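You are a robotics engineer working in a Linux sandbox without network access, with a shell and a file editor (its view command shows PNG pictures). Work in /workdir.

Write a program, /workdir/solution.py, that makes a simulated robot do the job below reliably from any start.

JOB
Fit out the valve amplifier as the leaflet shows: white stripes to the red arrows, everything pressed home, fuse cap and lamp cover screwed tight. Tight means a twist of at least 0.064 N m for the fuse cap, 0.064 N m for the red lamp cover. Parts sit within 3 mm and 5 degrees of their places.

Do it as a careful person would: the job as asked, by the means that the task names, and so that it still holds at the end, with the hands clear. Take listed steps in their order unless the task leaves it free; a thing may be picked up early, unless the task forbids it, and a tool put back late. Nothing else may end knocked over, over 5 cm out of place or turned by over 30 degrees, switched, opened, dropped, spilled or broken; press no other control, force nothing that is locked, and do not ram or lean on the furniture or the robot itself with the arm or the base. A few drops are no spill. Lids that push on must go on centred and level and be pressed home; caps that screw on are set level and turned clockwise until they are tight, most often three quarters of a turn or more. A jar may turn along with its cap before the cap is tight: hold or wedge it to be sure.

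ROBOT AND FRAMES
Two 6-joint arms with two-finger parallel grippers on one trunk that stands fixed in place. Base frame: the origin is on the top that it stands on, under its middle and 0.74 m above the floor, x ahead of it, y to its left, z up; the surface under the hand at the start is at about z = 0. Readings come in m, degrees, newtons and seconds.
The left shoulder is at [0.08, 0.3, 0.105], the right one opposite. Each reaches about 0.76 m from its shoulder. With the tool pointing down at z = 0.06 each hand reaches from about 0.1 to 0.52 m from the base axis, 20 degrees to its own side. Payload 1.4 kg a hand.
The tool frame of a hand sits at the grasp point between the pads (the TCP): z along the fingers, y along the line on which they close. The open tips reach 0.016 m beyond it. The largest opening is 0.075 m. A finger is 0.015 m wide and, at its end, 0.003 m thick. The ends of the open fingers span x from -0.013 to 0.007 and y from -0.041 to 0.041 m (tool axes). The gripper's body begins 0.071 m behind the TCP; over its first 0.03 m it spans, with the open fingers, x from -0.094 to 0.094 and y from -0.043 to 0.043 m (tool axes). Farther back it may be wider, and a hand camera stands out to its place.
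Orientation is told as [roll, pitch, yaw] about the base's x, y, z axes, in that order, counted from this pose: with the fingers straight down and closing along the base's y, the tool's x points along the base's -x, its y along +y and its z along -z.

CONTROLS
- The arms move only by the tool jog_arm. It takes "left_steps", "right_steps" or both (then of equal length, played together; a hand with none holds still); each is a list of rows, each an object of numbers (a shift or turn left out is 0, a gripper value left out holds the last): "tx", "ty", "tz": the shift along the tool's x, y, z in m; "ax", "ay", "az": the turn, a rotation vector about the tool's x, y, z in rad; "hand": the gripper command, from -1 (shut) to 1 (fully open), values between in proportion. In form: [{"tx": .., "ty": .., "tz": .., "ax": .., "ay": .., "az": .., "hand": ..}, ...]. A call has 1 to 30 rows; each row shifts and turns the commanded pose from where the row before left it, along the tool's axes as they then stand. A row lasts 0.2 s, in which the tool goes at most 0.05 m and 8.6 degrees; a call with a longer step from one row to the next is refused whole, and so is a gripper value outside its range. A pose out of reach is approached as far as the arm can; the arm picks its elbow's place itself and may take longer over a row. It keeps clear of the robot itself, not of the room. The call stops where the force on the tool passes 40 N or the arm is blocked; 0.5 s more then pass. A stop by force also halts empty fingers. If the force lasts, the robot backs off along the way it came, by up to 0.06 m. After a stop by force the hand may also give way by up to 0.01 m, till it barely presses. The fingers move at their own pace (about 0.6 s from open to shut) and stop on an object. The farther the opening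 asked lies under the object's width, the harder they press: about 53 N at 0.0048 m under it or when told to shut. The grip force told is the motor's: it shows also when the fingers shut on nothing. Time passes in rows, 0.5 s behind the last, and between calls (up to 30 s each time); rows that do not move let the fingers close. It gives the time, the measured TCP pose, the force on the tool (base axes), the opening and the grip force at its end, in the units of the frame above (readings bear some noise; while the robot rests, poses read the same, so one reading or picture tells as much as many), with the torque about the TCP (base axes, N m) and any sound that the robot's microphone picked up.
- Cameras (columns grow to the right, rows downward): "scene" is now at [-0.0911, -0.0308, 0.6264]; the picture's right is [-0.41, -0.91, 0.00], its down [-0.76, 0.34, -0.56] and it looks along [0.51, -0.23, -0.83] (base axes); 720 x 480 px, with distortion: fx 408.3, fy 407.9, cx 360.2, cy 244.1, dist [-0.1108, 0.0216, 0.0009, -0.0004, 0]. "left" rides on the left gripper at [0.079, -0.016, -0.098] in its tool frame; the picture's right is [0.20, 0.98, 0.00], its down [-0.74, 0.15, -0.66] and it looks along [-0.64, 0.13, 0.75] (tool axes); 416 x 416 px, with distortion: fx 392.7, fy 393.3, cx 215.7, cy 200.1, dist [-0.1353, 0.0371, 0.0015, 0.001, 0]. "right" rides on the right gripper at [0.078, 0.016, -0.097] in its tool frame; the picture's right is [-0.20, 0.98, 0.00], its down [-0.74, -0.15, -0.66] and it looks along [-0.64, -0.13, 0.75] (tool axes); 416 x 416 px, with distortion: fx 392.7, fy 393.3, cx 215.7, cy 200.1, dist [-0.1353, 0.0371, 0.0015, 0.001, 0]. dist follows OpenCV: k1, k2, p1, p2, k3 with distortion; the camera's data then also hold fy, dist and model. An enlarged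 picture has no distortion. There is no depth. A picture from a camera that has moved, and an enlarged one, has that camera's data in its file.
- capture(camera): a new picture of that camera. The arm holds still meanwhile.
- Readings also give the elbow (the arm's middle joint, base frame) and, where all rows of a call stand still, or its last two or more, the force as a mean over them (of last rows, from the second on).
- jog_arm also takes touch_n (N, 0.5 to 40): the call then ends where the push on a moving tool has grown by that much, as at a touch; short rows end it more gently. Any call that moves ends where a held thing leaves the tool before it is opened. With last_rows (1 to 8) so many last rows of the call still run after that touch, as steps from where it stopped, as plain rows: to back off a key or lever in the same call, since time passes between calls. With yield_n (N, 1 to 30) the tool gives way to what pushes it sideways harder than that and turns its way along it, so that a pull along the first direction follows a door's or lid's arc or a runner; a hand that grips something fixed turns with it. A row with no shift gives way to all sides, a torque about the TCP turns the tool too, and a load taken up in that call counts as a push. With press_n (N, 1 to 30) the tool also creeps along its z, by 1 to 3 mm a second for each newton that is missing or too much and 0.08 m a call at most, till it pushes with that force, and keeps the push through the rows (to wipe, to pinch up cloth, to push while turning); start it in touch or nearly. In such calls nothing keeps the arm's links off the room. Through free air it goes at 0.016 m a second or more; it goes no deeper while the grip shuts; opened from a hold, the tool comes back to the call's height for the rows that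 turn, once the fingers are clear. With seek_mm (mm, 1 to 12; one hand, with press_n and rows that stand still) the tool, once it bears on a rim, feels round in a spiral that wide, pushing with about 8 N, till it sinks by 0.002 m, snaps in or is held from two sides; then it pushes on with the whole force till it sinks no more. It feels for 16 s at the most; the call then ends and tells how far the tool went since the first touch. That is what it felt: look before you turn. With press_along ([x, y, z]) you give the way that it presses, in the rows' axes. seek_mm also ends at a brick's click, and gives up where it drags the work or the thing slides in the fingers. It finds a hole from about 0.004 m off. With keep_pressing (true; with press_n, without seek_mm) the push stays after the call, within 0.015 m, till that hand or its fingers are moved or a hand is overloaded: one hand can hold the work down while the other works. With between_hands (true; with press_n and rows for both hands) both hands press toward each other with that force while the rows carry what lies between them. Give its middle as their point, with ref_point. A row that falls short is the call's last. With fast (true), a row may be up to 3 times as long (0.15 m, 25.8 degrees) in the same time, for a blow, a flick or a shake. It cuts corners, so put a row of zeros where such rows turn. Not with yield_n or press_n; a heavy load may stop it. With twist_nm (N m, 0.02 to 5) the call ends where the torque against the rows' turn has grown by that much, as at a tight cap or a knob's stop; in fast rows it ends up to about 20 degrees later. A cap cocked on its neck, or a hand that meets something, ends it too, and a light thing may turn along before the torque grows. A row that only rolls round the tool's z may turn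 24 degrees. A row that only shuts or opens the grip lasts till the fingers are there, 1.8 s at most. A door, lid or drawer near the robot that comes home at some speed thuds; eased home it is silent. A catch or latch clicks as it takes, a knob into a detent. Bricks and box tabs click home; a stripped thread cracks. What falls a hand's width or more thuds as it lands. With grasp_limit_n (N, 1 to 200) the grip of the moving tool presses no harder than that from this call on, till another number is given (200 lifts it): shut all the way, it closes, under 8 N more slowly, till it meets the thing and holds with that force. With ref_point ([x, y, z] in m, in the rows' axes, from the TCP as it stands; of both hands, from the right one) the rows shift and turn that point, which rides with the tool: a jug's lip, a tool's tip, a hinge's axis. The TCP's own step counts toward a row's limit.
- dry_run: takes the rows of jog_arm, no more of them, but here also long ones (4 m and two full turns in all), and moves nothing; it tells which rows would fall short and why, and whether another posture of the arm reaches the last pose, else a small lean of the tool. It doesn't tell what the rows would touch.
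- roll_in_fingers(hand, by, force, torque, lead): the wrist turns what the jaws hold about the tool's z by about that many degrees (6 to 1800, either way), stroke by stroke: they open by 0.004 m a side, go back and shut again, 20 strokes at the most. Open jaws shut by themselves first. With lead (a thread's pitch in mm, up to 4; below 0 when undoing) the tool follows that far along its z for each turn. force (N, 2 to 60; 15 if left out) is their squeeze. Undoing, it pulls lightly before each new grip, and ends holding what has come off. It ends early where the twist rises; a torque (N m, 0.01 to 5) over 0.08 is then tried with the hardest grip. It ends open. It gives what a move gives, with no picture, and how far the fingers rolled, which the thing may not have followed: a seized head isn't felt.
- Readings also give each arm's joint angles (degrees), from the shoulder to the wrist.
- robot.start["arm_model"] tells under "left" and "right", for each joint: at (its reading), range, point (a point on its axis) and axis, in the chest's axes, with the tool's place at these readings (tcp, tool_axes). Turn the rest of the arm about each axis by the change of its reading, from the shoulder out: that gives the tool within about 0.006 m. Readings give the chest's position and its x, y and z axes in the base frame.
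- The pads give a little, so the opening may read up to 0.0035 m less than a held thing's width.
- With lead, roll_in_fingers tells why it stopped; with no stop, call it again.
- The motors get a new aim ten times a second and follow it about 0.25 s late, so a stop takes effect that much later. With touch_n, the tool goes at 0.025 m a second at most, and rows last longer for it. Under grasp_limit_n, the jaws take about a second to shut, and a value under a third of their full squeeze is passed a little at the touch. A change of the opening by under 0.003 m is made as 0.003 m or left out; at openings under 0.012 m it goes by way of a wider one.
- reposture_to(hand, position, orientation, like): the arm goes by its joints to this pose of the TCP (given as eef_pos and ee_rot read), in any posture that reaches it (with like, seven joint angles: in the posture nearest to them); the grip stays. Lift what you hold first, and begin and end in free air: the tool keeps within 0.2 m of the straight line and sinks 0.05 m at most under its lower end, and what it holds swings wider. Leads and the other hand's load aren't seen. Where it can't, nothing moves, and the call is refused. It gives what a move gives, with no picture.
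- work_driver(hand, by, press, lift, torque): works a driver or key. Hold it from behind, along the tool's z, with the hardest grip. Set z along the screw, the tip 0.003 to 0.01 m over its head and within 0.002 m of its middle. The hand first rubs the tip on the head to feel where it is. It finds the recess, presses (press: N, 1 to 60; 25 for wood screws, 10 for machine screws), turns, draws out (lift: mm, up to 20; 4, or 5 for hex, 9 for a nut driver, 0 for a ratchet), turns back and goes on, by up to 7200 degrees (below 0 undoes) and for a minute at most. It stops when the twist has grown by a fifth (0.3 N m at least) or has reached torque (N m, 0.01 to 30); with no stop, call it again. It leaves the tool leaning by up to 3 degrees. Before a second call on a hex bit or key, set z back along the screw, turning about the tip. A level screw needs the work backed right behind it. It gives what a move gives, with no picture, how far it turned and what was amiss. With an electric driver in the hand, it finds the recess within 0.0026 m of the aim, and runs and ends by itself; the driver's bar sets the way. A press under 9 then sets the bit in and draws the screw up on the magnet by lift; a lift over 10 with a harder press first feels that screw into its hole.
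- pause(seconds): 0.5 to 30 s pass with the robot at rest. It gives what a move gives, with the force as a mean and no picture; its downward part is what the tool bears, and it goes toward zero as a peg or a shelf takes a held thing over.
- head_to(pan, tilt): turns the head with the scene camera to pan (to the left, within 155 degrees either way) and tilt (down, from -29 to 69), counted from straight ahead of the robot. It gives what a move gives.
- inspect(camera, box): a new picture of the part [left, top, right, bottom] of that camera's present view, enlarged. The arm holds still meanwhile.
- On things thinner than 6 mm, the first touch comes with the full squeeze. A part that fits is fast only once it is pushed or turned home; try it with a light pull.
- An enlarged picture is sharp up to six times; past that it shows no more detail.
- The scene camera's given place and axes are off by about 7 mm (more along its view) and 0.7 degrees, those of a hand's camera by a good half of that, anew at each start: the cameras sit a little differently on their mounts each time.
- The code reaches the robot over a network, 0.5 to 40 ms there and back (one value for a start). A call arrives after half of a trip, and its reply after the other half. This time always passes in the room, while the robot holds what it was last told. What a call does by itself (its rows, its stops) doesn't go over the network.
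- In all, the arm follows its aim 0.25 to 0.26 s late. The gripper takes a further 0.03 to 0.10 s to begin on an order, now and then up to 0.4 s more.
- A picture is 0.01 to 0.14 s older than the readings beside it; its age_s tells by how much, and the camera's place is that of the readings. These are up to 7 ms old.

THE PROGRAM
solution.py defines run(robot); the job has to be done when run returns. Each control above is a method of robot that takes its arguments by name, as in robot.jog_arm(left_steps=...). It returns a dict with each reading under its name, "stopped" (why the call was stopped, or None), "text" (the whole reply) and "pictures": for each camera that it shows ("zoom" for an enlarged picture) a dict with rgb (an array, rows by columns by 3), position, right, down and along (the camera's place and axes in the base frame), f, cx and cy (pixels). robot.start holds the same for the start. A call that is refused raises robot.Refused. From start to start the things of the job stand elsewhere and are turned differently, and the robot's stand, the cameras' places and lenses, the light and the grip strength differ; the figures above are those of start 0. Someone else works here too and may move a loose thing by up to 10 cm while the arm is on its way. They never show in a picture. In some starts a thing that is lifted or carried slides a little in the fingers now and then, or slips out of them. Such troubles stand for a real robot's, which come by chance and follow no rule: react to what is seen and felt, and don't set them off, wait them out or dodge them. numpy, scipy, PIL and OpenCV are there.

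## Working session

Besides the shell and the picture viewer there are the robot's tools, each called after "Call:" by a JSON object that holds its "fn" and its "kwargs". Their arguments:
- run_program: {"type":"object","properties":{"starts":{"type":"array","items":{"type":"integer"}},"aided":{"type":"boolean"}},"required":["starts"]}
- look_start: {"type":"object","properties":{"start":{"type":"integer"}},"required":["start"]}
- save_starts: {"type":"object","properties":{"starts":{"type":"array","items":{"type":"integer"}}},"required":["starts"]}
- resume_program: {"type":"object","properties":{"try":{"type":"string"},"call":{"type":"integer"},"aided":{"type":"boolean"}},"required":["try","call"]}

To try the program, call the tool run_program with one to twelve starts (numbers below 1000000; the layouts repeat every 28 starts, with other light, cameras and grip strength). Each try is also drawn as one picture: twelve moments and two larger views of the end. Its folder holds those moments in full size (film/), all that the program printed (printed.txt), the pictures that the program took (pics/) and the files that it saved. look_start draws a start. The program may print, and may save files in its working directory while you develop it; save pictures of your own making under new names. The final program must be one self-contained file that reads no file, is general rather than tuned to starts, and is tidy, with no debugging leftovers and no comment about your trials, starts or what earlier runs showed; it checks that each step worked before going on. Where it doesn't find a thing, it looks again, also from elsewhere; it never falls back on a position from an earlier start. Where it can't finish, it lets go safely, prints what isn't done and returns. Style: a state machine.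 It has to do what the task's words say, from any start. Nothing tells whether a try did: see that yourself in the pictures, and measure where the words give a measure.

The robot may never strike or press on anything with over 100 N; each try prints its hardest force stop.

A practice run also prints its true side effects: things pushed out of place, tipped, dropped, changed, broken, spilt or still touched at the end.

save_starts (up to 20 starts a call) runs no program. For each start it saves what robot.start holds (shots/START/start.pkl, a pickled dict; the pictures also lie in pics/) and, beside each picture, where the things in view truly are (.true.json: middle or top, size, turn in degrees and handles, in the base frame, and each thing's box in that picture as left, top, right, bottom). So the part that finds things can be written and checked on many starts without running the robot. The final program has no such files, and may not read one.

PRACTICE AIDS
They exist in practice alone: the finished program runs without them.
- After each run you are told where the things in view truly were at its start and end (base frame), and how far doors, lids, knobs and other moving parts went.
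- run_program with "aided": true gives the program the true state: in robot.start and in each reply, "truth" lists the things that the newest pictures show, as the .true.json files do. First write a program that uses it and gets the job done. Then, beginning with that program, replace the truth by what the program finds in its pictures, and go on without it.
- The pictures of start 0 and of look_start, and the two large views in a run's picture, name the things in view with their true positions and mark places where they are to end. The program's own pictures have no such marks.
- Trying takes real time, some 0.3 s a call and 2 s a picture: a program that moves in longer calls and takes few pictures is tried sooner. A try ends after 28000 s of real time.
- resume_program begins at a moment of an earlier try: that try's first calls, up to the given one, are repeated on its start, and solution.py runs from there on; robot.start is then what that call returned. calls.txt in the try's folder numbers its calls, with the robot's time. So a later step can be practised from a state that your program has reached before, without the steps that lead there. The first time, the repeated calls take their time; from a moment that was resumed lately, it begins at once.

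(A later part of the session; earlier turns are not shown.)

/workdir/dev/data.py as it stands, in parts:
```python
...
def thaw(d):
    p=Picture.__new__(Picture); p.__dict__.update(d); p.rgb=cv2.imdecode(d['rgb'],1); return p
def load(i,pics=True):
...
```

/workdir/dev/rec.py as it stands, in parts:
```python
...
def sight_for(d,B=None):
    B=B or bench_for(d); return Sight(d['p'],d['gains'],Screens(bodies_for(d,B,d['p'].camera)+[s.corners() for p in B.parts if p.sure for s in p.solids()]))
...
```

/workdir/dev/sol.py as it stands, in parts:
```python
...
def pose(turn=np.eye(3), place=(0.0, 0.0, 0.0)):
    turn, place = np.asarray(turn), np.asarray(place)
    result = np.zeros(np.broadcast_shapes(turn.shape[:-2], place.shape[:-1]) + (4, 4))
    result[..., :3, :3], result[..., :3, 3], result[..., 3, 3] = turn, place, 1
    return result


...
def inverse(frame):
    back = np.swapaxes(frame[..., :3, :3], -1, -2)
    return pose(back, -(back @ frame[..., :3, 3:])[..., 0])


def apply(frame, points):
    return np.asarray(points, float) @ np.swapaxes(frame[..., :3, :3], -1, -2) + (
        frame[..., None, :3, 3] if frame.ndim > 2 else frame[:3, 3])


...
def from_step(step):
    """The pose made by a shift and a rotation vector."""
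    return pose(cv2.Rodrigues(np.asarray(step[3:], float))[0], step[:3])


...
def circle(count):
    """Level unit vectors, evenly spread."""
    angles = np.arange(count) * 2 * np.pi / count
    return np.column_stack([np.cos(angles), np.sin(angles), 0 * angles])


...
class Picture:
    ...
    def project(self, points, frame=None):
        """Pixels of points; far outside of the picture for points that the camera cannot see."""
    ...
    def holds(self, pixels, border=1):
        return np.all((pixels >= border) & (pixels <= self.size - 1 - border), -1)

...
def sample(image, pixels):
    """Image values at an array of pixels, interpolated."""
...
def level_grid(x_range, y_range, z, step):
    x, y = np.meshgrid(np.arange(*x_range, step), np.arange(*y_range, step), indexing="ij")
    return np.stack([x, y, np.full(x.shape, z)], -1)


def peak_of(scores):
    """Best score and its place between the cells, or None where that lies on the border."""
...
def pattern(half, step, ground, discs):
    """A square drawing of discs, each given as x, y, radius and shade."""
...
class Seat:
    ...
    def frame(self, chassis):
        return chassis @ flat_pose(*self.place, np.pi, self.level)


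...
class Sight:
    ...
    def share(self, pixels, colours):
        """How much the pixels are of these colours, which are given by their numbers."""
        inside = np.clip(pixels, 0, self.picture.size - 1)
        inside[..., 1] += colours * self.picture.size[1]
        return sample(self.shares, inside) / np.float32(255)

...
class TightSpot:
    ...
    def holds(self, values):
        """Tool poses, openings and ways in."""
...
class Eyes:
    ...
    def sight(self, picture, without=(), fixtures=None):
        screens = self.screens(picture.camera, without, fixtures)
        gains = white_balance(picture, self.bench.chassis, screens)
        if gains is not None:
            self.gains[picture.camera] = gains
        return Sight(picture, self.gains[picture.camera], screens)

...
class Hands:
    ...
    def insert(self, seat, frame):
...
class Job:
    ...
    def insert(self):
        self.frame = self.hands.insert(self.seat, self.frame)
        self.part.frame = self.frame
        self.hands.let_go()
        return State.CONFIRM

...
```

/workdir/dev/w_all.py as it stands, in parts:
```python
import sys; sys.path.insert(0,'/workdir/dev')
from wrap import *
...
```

View /tmp/a.png

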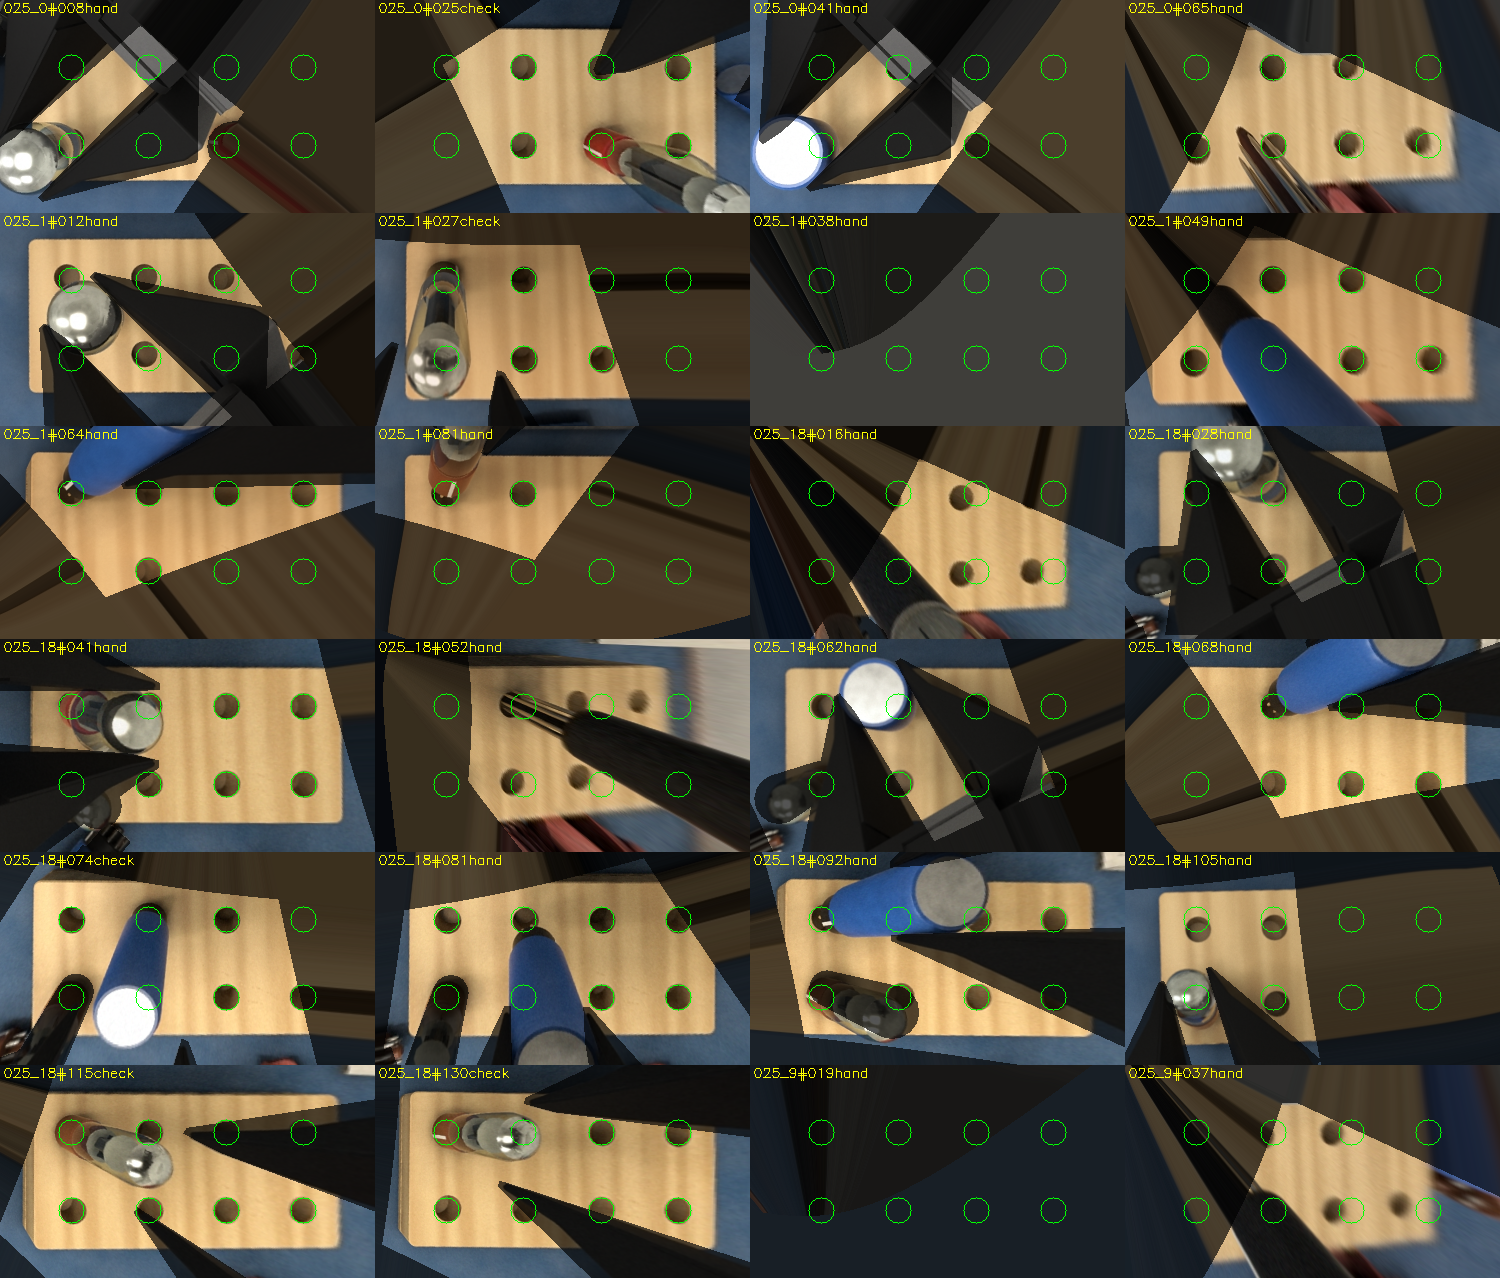

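```bash
mkdir -p /tmp/w; cat > /tmp/w/rk1.py <<'E'
import sys; sys.path.insert(0,'/workdir/dev')
from rec import *
from scipy.optimize import least_squares
def holes(sight, rack, reach):
    picture, step = sight.picture, 0.0008
    grid = level_grid((-0.14, 0.14), (-0.08, 0.08), RACK_TOP, step)
    red = sample(sight.rgb[..., 0], picture.project(apply(rack, grid))) + 1
    shade = np.clip(red / cv2.morphologyEx(red, cv2.MORPH_CLOSE, cv2.getStructuringElement(cv2.MORPH_ELLIPSE, (37, 37))), 0.65, 0.9)
    drawing = pattern(0.0145, step, 1, [(0, 0, 0.0105, 0)])
    match = cv2.matchTemplate(np.pad(shade, len(drawing) // 2, mode="edge"), drawing, cv2.TM_CCOEFF_NORMED)
    points, pixels, sc = [], [], []
    for hole in np.insert(RACK_HOLES, 2, RACK_TOP, axis=1):
        score, cell = peak_of(np.where(np.linalg.norm(grid - hole, axis=-1) < reach + 0.003, match, -1)) or (0, np.zeros(2))
        centre = grid[0, 0] + np.append(cell, 0) * step
        rim = picture.project(apply(rack, centre + 0.0135 * circle(12)))
        wood=sight.share(rim, COLOURS.index("wood"))
        if score > 0.6 and np.linalg.norm(centre - hole) < reach and picture.holds(rim, 0).sum() > 10:
            points.append(hole); pixels.append(picture.project(apply(rack, centre))); sc.append((score,wood.mean(),centre))
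    return np.reshape(points, (-1, 3)), np.reshape(pixels, (-1, 2)), sc, shade
R=pickle.load(open('/tmp/w/rackrecs.pkl','rb'))
ims=[]
for i,d in enumerate(R):
    d['p']=p=thaw(d['pic']); s=sight_for(d)
    P,px,sc,shade=holes(s,d['rack'],.026)
    if p.camera=='scene': continue
    W=apply(d['rack'],P); el=np.arcsin(-p.frame[2,2])/DEG
    good=np.array([a>.75 and w>.6 for a,w,c in sc],bool)
    x=''
    if good.sum()>=2:
        pr=np.array([.004]*3+[1.5*DEG]*3); piv=p.frame@pose(place=(0,0,0))
        f=lambda v:np.r_[((p.project(W[good],p.frame@from_step(v*pr))-px[good])/.7).ravel(),v]
        r=least_squares(f,np.zeros(6)); v=r.x*pr; res=np.abs(r.fun[:-6]).max()*.7
        foot=d['frame'][:3,3]; df=apply(p.frame@from_step(v)@inverse(p.frame),foot)-foot
        x='d %s %s res %.1f foot %s'%(np.round(v[:3]*1000,1),np.round(v[3:]/DEG,1),res,np.round(df*1000,1))
    if el<25 or '-a' in sys.argv: print(d['name'],d['tag'],p.camera,'el %.0f'%el,' '.join('%.2f/%.1f'%(a,w) for a,w,c in sc),x)
    if i%6==3:
        im=cv2.cvtColor(((shade.T-.65)/.25*255).astype(np.uint8),cv2.COLOR_GRAY2BGR)
        for a,w,c in sc: cv2.circle(im,(int((c[0]+.14)/.0008),int((c[1]+.08)/.0008)),13,(0,200,0) if a>.75 and w>.6 else (0,0,255),1); cv2.putText(im,'%.2f %.1f'%(a,w),(int((c[0]+.14)/.0008)-20,int((c[1]+.08)/.0008)+25),0,.35,(255,0,0))
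        cv2.putText(im,d['name']+d['tag'],(3,12),0,.45,(0,0,255)); ims.append(im)
ims=ims[:24]
cv2.imwrite('/tmp/a.png',np.vstack([np.hstack(ims[i:i+4]) for i in range(0,len(ims),4)]))
E
rm -f /tmp/a.png; cd /workdir; python /tmp/w/rk1.py | cut -c1-200
```

```text
025_0#020 hand right el -3 0.98/0.9 0.62/0.5 
025_0#033 hand right el -9 0.98/0.9 0.97/0.9 d [ 1.3 -0.7 -1. ] [-0.1  0.4 -0.6] res 0.2 foot [-1.5  0.2 -0.2]
025_0#053 hand right el -11 0.97/1.0 0.97/0.9 0.96/0.9 d [ 1.9 -1.2 -0.5] [-0.3 -0.3 -0.8] res 0.2 foot [-0.4  0.2 -0.2]
025_0#065 hand right el -10 0.98/0.9 0.60/0.7 0.97/0.8 0.95/0.8 d [ 1.  -0.9 -0.3] [-0.3 -0.3 -0.7] res 0.2 foot [ 0.3 -0.3 -0.3]
025_0#081 hand right el -10 0.92/0.8 0.69/0.6 0.96/0.9 0.95/0.9 d [-2.4  0.2 -0.8] [-0.1 -0.2 -0.9] res 0.1 foot [ 2.5 -2.9 -0.3]
025_1#026 hand left el -4  
025_1#034 hand left el -10  
025_1#035 hand left el -10  
025_1#036 hand left el -10  
025_1#037 hand left el -12  
025_1#038 hand left el -17  
025_1#046 hand right el 1 0.95/1.0 0.64/0.1 0.94/0.9 0.93/0.9 d [ 2.9 -2.2  0.2] [ 0.4  0.  -0.2] res 0.3 foot [-2.7  1.6 -2.6]
025_1#047 hand right el 1 0.96/1.0 0.93/0.9 0.94/0.9 d [ 0.1 -0.1  3.4] [ 0.5  0.  -0.5] res 0.5 foot [ 1.9  1.9 -1.3]
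025_1#048 hand right el 1 0.95/1.0 0.93/0.9 0.94/0.9 d [-0.2  0.8  4.4] [ 0.7 -0.  -0.6] res 0.5 foot [ 2.8  2.3 -0.8]
025_1#049 hand right el 1 0.92/0.9 0.96/1.0 0.93/0.9 0.93/0.9 d [-1.1 -2.3  7.6] [ 0.2 -0.1 -0.7] res 0.2 foot [ 5.8  4.6 -3.1]
025_1#061 hand right el 1 0.85/0.5 0.92/0.6 
025_1#062 hand right el 1 0.92/0.5 0.93/0.7 
025_1#070 hand right el -11 0.85/0.7 0.87/0.8 0.89/0.8 d [ 0.4 -1.5 -1. ] [ 0.6  0.  -0.4] res 0.1 foot [-0.9 -0.8 -2.9]
025_1#092 hand right el -10 0.89/0.9 0.90/0.9 d [-1.5 -1.7 -0.8] [ 0.7  0.  -0.7] res 0.2 foot [ 0.9 -1.9 -3.7]
025_18#014 hand right el -5 0.99/1.0 0.99/1.0 0.98/1.0 d [-3.4 -0.1 -1.2] [-0.6 -0.6 -1.2] res 0.3 foot [ 5.  -4.6  0.4]
025_18#015 hand right el -4 0.99/1.0 0.99/1.0 0.97/0.9 d [-3.6  0.1 -1.2] [-0.5 -0.8 -1.2] res 0.2 foot [ 5.6 -5.2  0.4]
025_18#016 hand right el -4 0.98/1.0 0.99/1.0 0.97/0.9 d [-3.5  0.2 -1.2] [-0.5 -0.8 -1.2] res 0.2 foot [ 5.3 -4.9  0.5]
025_18#017 hand right el -5 0.97/1.0 0.98/1.0 d [-5.   1.2 -2.1] [-0.7 -0.6 -1.1] res 0.2 foot [ 5.9 -6.2  1.7]
025_18#018 hand right el -5 0.97/1.0 0.96/1.0 0.98/1.0 d [-5.9  0.3 -0.5] [-0.9 -0.5 -1.3] res 0.3 foot [ 7.7 -5.   1.1]
025_18#049 hand right el -10 0.97/1.0 0.98/0.9 0.96/0.9 d [-0.5 -1.7  3.9] [-0.8 -0.9 -1.1] res 0.3 foot [ 5.5 -1.7  0.4]
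025_18#050 hand right el -10 0.82/0.9 0.97/0.9 0.96/0.9 d [-0.3 -2.3  4.2] [-0.6 -1.  -1.2] res 0.3 foot [ 5.8 -1.7 -0.5]
025_18#051 hand right el -10 0.98/1.0 0.97/0.9 0.96/0.9 d [-0.7 -2.   3.2] [-0.7 -0.7 -1.1] res 0.3 foot [ 4.8 -1.7 -0.2]
025_18#052 hand right el -10 0.97/0.9 0.96/0.8 0.71/0.0 0.60/0.0 d [-3.1 -0.3  2.7] [-0.8 -0.1 -0.7] res 0.2 foot [ 4.6 -2.6  1.5]
025_18#053 hand right el -13 0.71/0.6 0.96/0.9 0.79/0.8 0.93/0.9 d [ 17.6 -23.5  30.4] [-4.1 -6.2  0.4] res 3.2 foot [29.5 19.6 -5.7]
025_18#054 hand right el -14 0.75/0.6 0.96/0.9 0.78/0.8 0.88/0.9 d [ 16.1 -22.4  28. ] [-3.9 -6.1  0.3] res 3.0 foot [27.7 17.3 -5.3]
025_18#055 hand right el -12 0.96/0.9 0.80/0.9 0.92/0.8 d [ 19.1 -24.2  30.1] [-4.3 -6.1  0.7] res 3.3 foot [27.9 22.4 -6.5]
025_18#056 hand right el -18 0.74/0.5 0.90/0.9 0.72/0.6 0.80/0.8 d [-3.1 -0.9  0.8] [-0.9 -0.6 -1.1] res 0.1 foot [ 3.6 -4.6  0.6]
025_18#090 hand right el -5 0.92/0.8 0.99/1.0 d [ 2.3  0.9 -3.8] [-0.3 -0.8 -0.9] res 0.4 foot [-0.5 -3.8  1.4]
025_18#114 hand left el 0  
025_18#128 hand right el -11 0.98/1.0 0.98/1.0 0.95/0.9 d [ 2.1 -2.  -1.7] [-0.7 -0.4 -0.8] res 0.2 foot [-0.8 -0.5 -0.4]
025_18#129 hand right el -11 0.67/0.7 0.97/0.9 0.94/1.0 0.93/0.9 0.60/0.0 d [ 1.9 -1.7 -1. ] [-0.8 -0.3 -1.3] res 0.2 foot [ 0.  -0.3  0.2]
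025_9#007 check left el 18 0.99/0.9 
025_9#008 hand left el 18 0.68/0.7 0.98/0.8 
025_9#019 hand left el -10  
025_9#025 check right el 17 0.98/1.0 0.98/1.0 d [-2.8  1.3  3.9] [-0.9 -1.2 -1.6] res 0.3 foot [10.9 -5.2  1.1]
025_9#026 hand right el 17 0.98/0.9 
025_9#037 hand right el -10 0.98/0.9 0.92/0.9 d [-3.7 -0.2 -0.2] [-0.5 -0.5 -1.8] res 0.3 foot [ 5.8 -4.2 -0. ]
025_9#038 hand right el -11 0.97/0.9 0.93/0.8 d [-4.7 -0.2 -0.1] [-0.4 -0.7 -1.9] res 0.3 foot [ 7.  -5.1 -0.5]
025_9#039 hand right el -11 0.98/0.9 0.94/0.9 d [-4.4 -0.3 -0.2] [-0.4 -0.7 -1.9] res 0.3 foot [ 6.6 -4.9 -0.5]
025_9#040 hand right el -12 0.95/0.9 0.94/0.9 d [-4.4  2.1 -1.2] [-0.8 -0.8 -0.9] res 0.1 foot [ 5.6 -5.4  2.2]
025_9#041 hand right el -14 0.93/0.7 
025_9#042 hand right el -15 0.95/0.9 0.92/0.9 d [-5.5  2.1 -2. ] [-0.8 -1.3 -1.1] res 0.1 foot [ 7.  -7.   1.6]
025_9#043 hand right el -18 0.62/0.5 
025_9#044 hand right el -18 0.82/0.6 
025_9#050 hand right el -10 0.72/0.8 0.94/0.9 0.72/0.6 
025_9#051 hand right el -10 0.92/0.9 0.91/0.9 0.64/0.0 d [-4.9 -1.8  1.5] [-0.7 -0.3 -1.1] res 0.3 foot [ 3.2 -6.2 -0.9]
025_9#052 hand right el -11 0.91/0.9 0.90/0.9 0.60/0.0 d [-6.5 -1.7  2.4] [-0.7 -0.6 -1.2] res 0.4 foot [ 4.5 -8.3 -1. ]
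025_9#053 hand right el -11 0.71/0.7 0.92/0.9 0.83/0.7 0.60/0.0 d [-4.1 -1.5  0. ] [-0.9 -1.2 -1.2] res 0.2 foot [ 2.  -7.7 -0.8]
025_9#054 hand right el -11 0.63/0.1 0.91/0.9 0.91/0.9 d [-5.3 -2.2  1.7] [-0.7 -0.2 -1.2] res 0.3 foot [ 3.6 -6.4 -1.6]
025_9#055 hand right el -10 0.93/0.9 0.90/0.8 0.60/0.0 d [-4.3 -1.6  0.9] [-0.8 -0.6 -1.1] res 0.2 foot [ 2.8 -6.2 -0.6]
025_9#060 hand left el -5  
```

View /tmp/a.png

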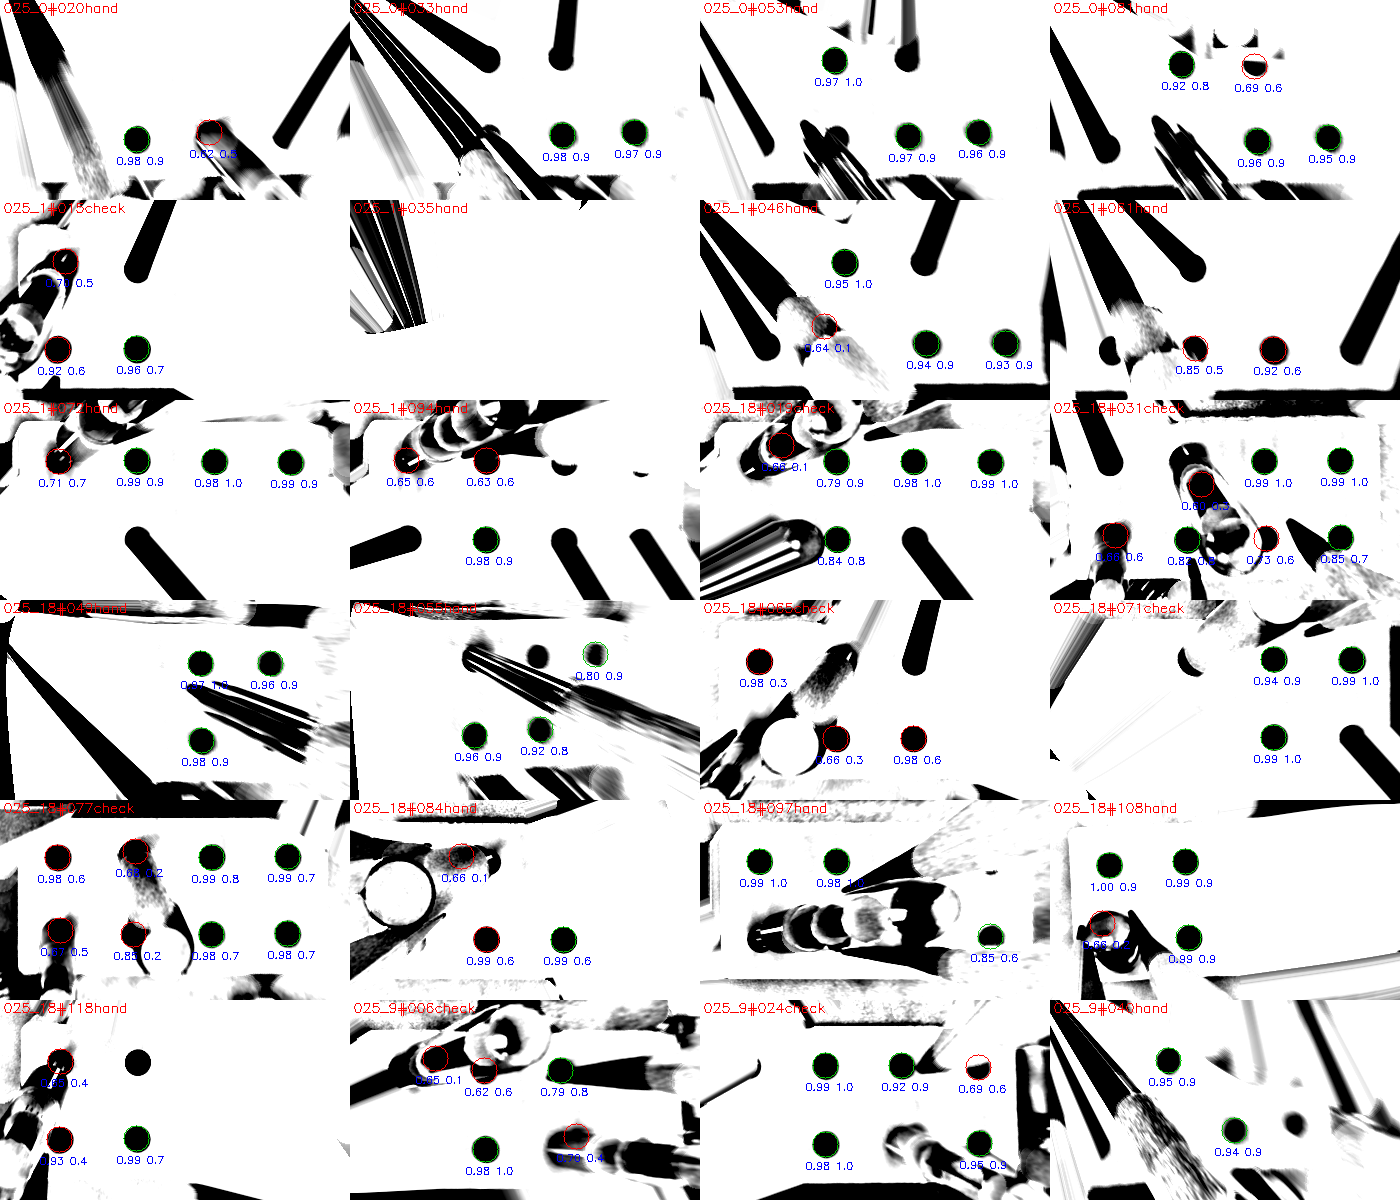

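```bash
cd /workdir; grep -h CONFIRM runs/02[45]_*/log.txt | cut -c1-190 | awk '{$1="";$2="";$3="";print}' | sort | sed 's/tyaw [-0-9/]* //' | head -90; grep -h "heard" runs/025_*/log.txt | sed 's/.*heard/heard/' | cut -c1-60 | sort | uniq -c
```

```text
   blue capacitor q 0.52 d [-0.6 -0.6 0. ] tilt 1.5 err [-0.7 0.2 0. ] ttilt 0 stripe 1 0.2 TRUEYAW -88.0
   blue capacitor q 0.56 d [-1.1 -0.5 0.7] tilt 1.4 err [-0.6 0.2 0. ] ttilt 0 stripe 1 -1.2 TRUEYAW -90.0
   blue capacitor q 0.57 d [ 0.1 -0.1 0.2] tilt 0.8 err [1. 1.4 0. ] ttilt 0 stripe 1 -1.1 TRUEYAW -93.0
   blue capacitor q 0.58 d [-1.1 -0.3 1.6] tilt 0.8 err [-0.5 -0.2 0. ] ttilt 0 stripe 1 -0.3 TRUEYAW -89.0
   blue capacitor q 0.59 d [-1.1 -0.6 0.8] tilt 1.4 err [-0.3 0.3 0. ] ttilt 0 stripe 1 -0.4 TRUEYAW -89.0
   blue capacitor q 0.61 d [-0.2 0.1 -1.8] tilt 2.2 err [-0.6 -0.2 0. ] ttilt 0 stripe 1 -0.4 TRUEYAW -90.0
   blue capacitor q 0.63 d [-1.6 0.2 1.2] tilt 1.2 err [-1.5 0.1 0. ] ttilt 0 stripe 1 -0.0 TRUEYAW -90.0
   blue capacitor q 0.65 d [-1.6 -0.4 1.2] tilt 1.5 err [0.1 0.2 0. ] ttilt 0 stripe 1 -0.1 TRUEYAW -90.0
   cream knob q 0.81 d [ 0.4 -0.1 -0.5] tilt 0.7 err [-0.1 0.4 -0.5] ttilt 0
   cream knob q 0.84 d [ 0.4 -0.1 -0.6] tilt 0.6 err [-0.2 -0.5 -0.5] ttilt 0
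   cream knob q 0.86 d [-0.1 0.1 -0.8] tilt 0.5 err [ -0.1 -53.3 -0.5] ttilt 0
   cream knob q 0.87 d [-0.4 -0. -0.2] tilt 0.7 err [ 1. 0.5 -0.5] ttilt 0
   cream knob q 0.88 d [-0.5 0.2 -0.7] tilt 0.4 err [ 0.1 0.6 -0.5] ttilt 0
   cream knob q 0.90 d [-0.1 0.4 -0.5] tilt 0.4 err [-0.6 0.5 -0.5] ttilt 0
   cream knob q 0.90 d [-0.4 0.4 -0.6] tilt 0.5 err [-0. 0.5 -0.5] ttilt 0
   fuse cap q 0.38 d [-1.3 0.4 -0. ] tilt 2.5 err [ 1.6 0.8 -1. ] ttilt 16
   fuse cap q 0.49 d [-0.4 -0.1 -2.2] tilt 1.7 err [ 1.6 0.8 -1. ] ttilt 16
   fuse cap q 0.53 d [ 0.3 -0.1 -0.4] tilt 1.0 err [-0.1 0. 0. ] ttilt 0
   fuse cap q 0.56 d [ 0.9 0.1 -4.2] tilt 0.0 err [-0.1 0. 3. ] ttilt 0
   fuse cap q 0.60 d [-0.9 0.3 -3.8] tilt 0.6 err [-0.1 0. 3. ] ttilt 0
   fuse cap q 0.62 d [ 0.4 0.6 -3.9] tilt 0.3 err [-0.1 0. 3. ] ttilt 0
   fuse cap q 0.62 d [ 1. -0. -0.8] tilt 0.4 err [-0.1 0. 0. ] ttilt 0
   fuse cap q 0.69 d [ 0.9 -1.3 -2. ] tilt 0.0 err [-0.4 -1.2 2. ] ttilt 0
   pilot bulb q 0.83 d [ 0.3 -0.1 0.5] tilt 2.2 err [-0.7 0.5 0. ] ttilt 0
   pilot bulb q 0.84 d [-0.2 0.1 1. ] tilt 2.1 err [ 1.2 -1.1 0. ] ttilt 0
   rectifier valve q 0.49 d [-3.2 1.5 -1.4] tilt 1.0 err [-0.5 0. 1. ] ttilt 0 stripe 1 0.0 TRUEYAW -88.0
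   rectifier valve q 0.56 d [-1.1 -0.7 -1. ] tilt 0.4 err [-0.4 0.8 1. ] ttilt 0 stripe 1 0.0 TRUEYAW -90.0
   rectifier valve q 0.62 d [-0.8 0.9 -0.1] tilt 0.3 err [-0.9 -1.1 1. ] ttilt 0 stripe 1 -0.3 TRUEYAW -90.0
   rectifier valve q 0.63 d [-0.6 -0.8 -0.9] tilt 0.2 err [-1.4 0.7 1. ] ttilt 0 stripe 1 -0.3 TRUEYAW -89.0
   rectifier valve q 0.66 d [-0.1 -1. -0.4] tilt 0.2 err [-0.9 0.6 1. ] ttilt 0 stripe 1 -0.5 TRUEYAW -89.0
   red lamp cover q 0.71 d [-2.9 -0.6 2.7] tilt 4.2 err [ 3.2 -0.8 -0.5] ttilt 0
   red lamp cover q 0.73 d [-2.6 0.3 1.2] tilt 3.7 err [ 3.2 -0.8 1.5] ttilt 0
   red lamp cover q 0.75 d [-2.3 -0.5 1.1] tilt 0.1 err [ 3.2 -0.8 -0.5] ttilt 0
   short valve q 0.53 d [-0.5 -0.2 -0. ] tilt 0.0 err [-0.5 -0.4 0. ] ttilt 0 stripe 1 0.3 TRUEYAW -89.0
   short valve q 0.53 d [-0.6 -0.3 0.2] tilt 0.1 err [-0.4 -0.3 0. ] ttilt 0 stripe 1 -0.3 TRUEYAW -89.0
   short valve q 0.53 d [-0.9 0.4 -0.2] tilt 0.1 err [-0.5 -0.2 0. ] ttilt 0 stripe 1 -0.2 TRUEYAW -89.0
   short valve q 0.54 d [ 0.2 -1.4 0.9] tilt 0.4 err [-2.1 1.7 0. ] ttilt 0 stripe 1 -0.2 TRUEYAW -91.0
   short valve q 0.54 d [-0.5 -1. 0.1] tilt 0.3 err [-0.6 0.6 0. ] ttilt 0 stripe 1 -0.3 TRUEYAW -89.0
   short valve q 0.55 d [-0.9 -0. 0.1] tilt 0.1 err [-0.5 -0.1 0. ] ttilt 0 stripe 1 0.4 TRUEYAW -89.0
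   short valve q 0.55 d [-1.2 -0.2 0.7] tilt 0.3 err [-0.5 0. 0. ] ttilt 0 stripe 1 -0.5 TRUEYAW -90.0
   short valve q 0.56 d [-1.1 0.3 0.6] tilt 0.2 err [-0.7 -0.1 0. ] ttilt 0 stripe 1 0.7 TRUEYAW -89.0
   short valve q 0.59 d [-0.1 -1.1 1.2] tilt 0.4 err [-1.9 1.3 0. ] ttilt 0 stripe 1 -0.3 TRUEYAW -91.0
   tall valve q 0.43 d [ 0.3 -0.4 -1. ] tilt 0.7 err [-3.4 4. 0. ] ttilt 0 stripe 1 -0.4 TRUEYAW -91.0
   tall valve q 0.46 d [-1.3 -0.2 -1.3] tilt 0.5 err [-0.6 0.4 0. ] ttilt 0 stripe 1 -0.5 TRUEYAW -90.0
   tall valve q 0.47 d [ 0.2 -0.4 -1.1] tilt 0.5 err [-0.7 0.3 0. ] ttilt 0 stripe 1 0.3 TRUEYAW -90.0
   tall valve q 0.48 d [-0.3 0.3 0.5] tilt 0.4 err [-0.5 0. -1. ] ttilt 0 stripe 1 11.4 TRUEYAW -80.0
   tall valve q 0.49 d [ 0.1 -0.8 -1. ] tilt 3.5 err [-4.6 2.7 0. ] ttilt 0 stripe 1 0.4 TRUEYAW -90.0
   tall valve q 0.53 d [-0.4 -0.4 -0.3] tilt 0.3 err [-0.4 0.4 0. ] ttilt 0 stripe 1 1.5 TRUEYAW -89.0
   tall valve q 0.54 d [-0.5 0.4 -0.5] tilt 0.3 err [-0.2 -0.1 0. ] ttilt 0 stripe 1 -0.2 TRUEYAW -91.0
   tall valve q 0.54 d [-0.6 0.4 -0.3] tilt 0.3 err [-2.3 1.1 0. ] ttilt 0 stripe 1 -1.4 TRUEYAW -91.0
   tall valve q 0.55 d [-0.4 -0.7 0.4] tilt 0.2 err [-1.5 3.8 0. ] ttilt 0 stripe 1 -0.6 TRUEYAW -91.0
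   tall valve q 0.56 d [-0.2 1. -0.4] tilt 0.5 err [-2.3 3.6 0. ] ttilt 0 stripe 1 -1.0 TRUEYAW -91.0
   valve shield q 0.59 d [-0.4 -0.2 -1.4] tilt 0.4 err [-0.5 0. 2. ] ttilt 0
   valve shield q 0.61 d [-1.3 0.2 -1.7] tilt 0.4 err [-0.5 0. 2. ] ttilt 0
   valve shield q 0.68 d [ 0.2 -0.3 -1.8] tilt 0.2 err [-0.5 0. 2. ] ttilt 0
   valve shield q 0.74 d [ 0. -0.6 -1.4] tilt 0.4 err [-0.5 0. 2. ] ttilt 0
   white fuse q 0.32 d [-0.6 0.4 -6.8] tilt 2.1 err [-17.7 -1.9 8. ] ttilt 0
   white fuse q 0.41 d [-0.1 0.3 -0.3] tilt 0.2 err [-0. -0.1 6. ] ttilt 0
      3 heard: pop
      1 heard: pop | stops so far: 1
      1 heard: pop | stops so far: 2, the hardest at 40 N | stopped 
     29 heard: snap
      3 heard: snap | stops so far: 1
      5 heard: snap | stops so far: 2
```

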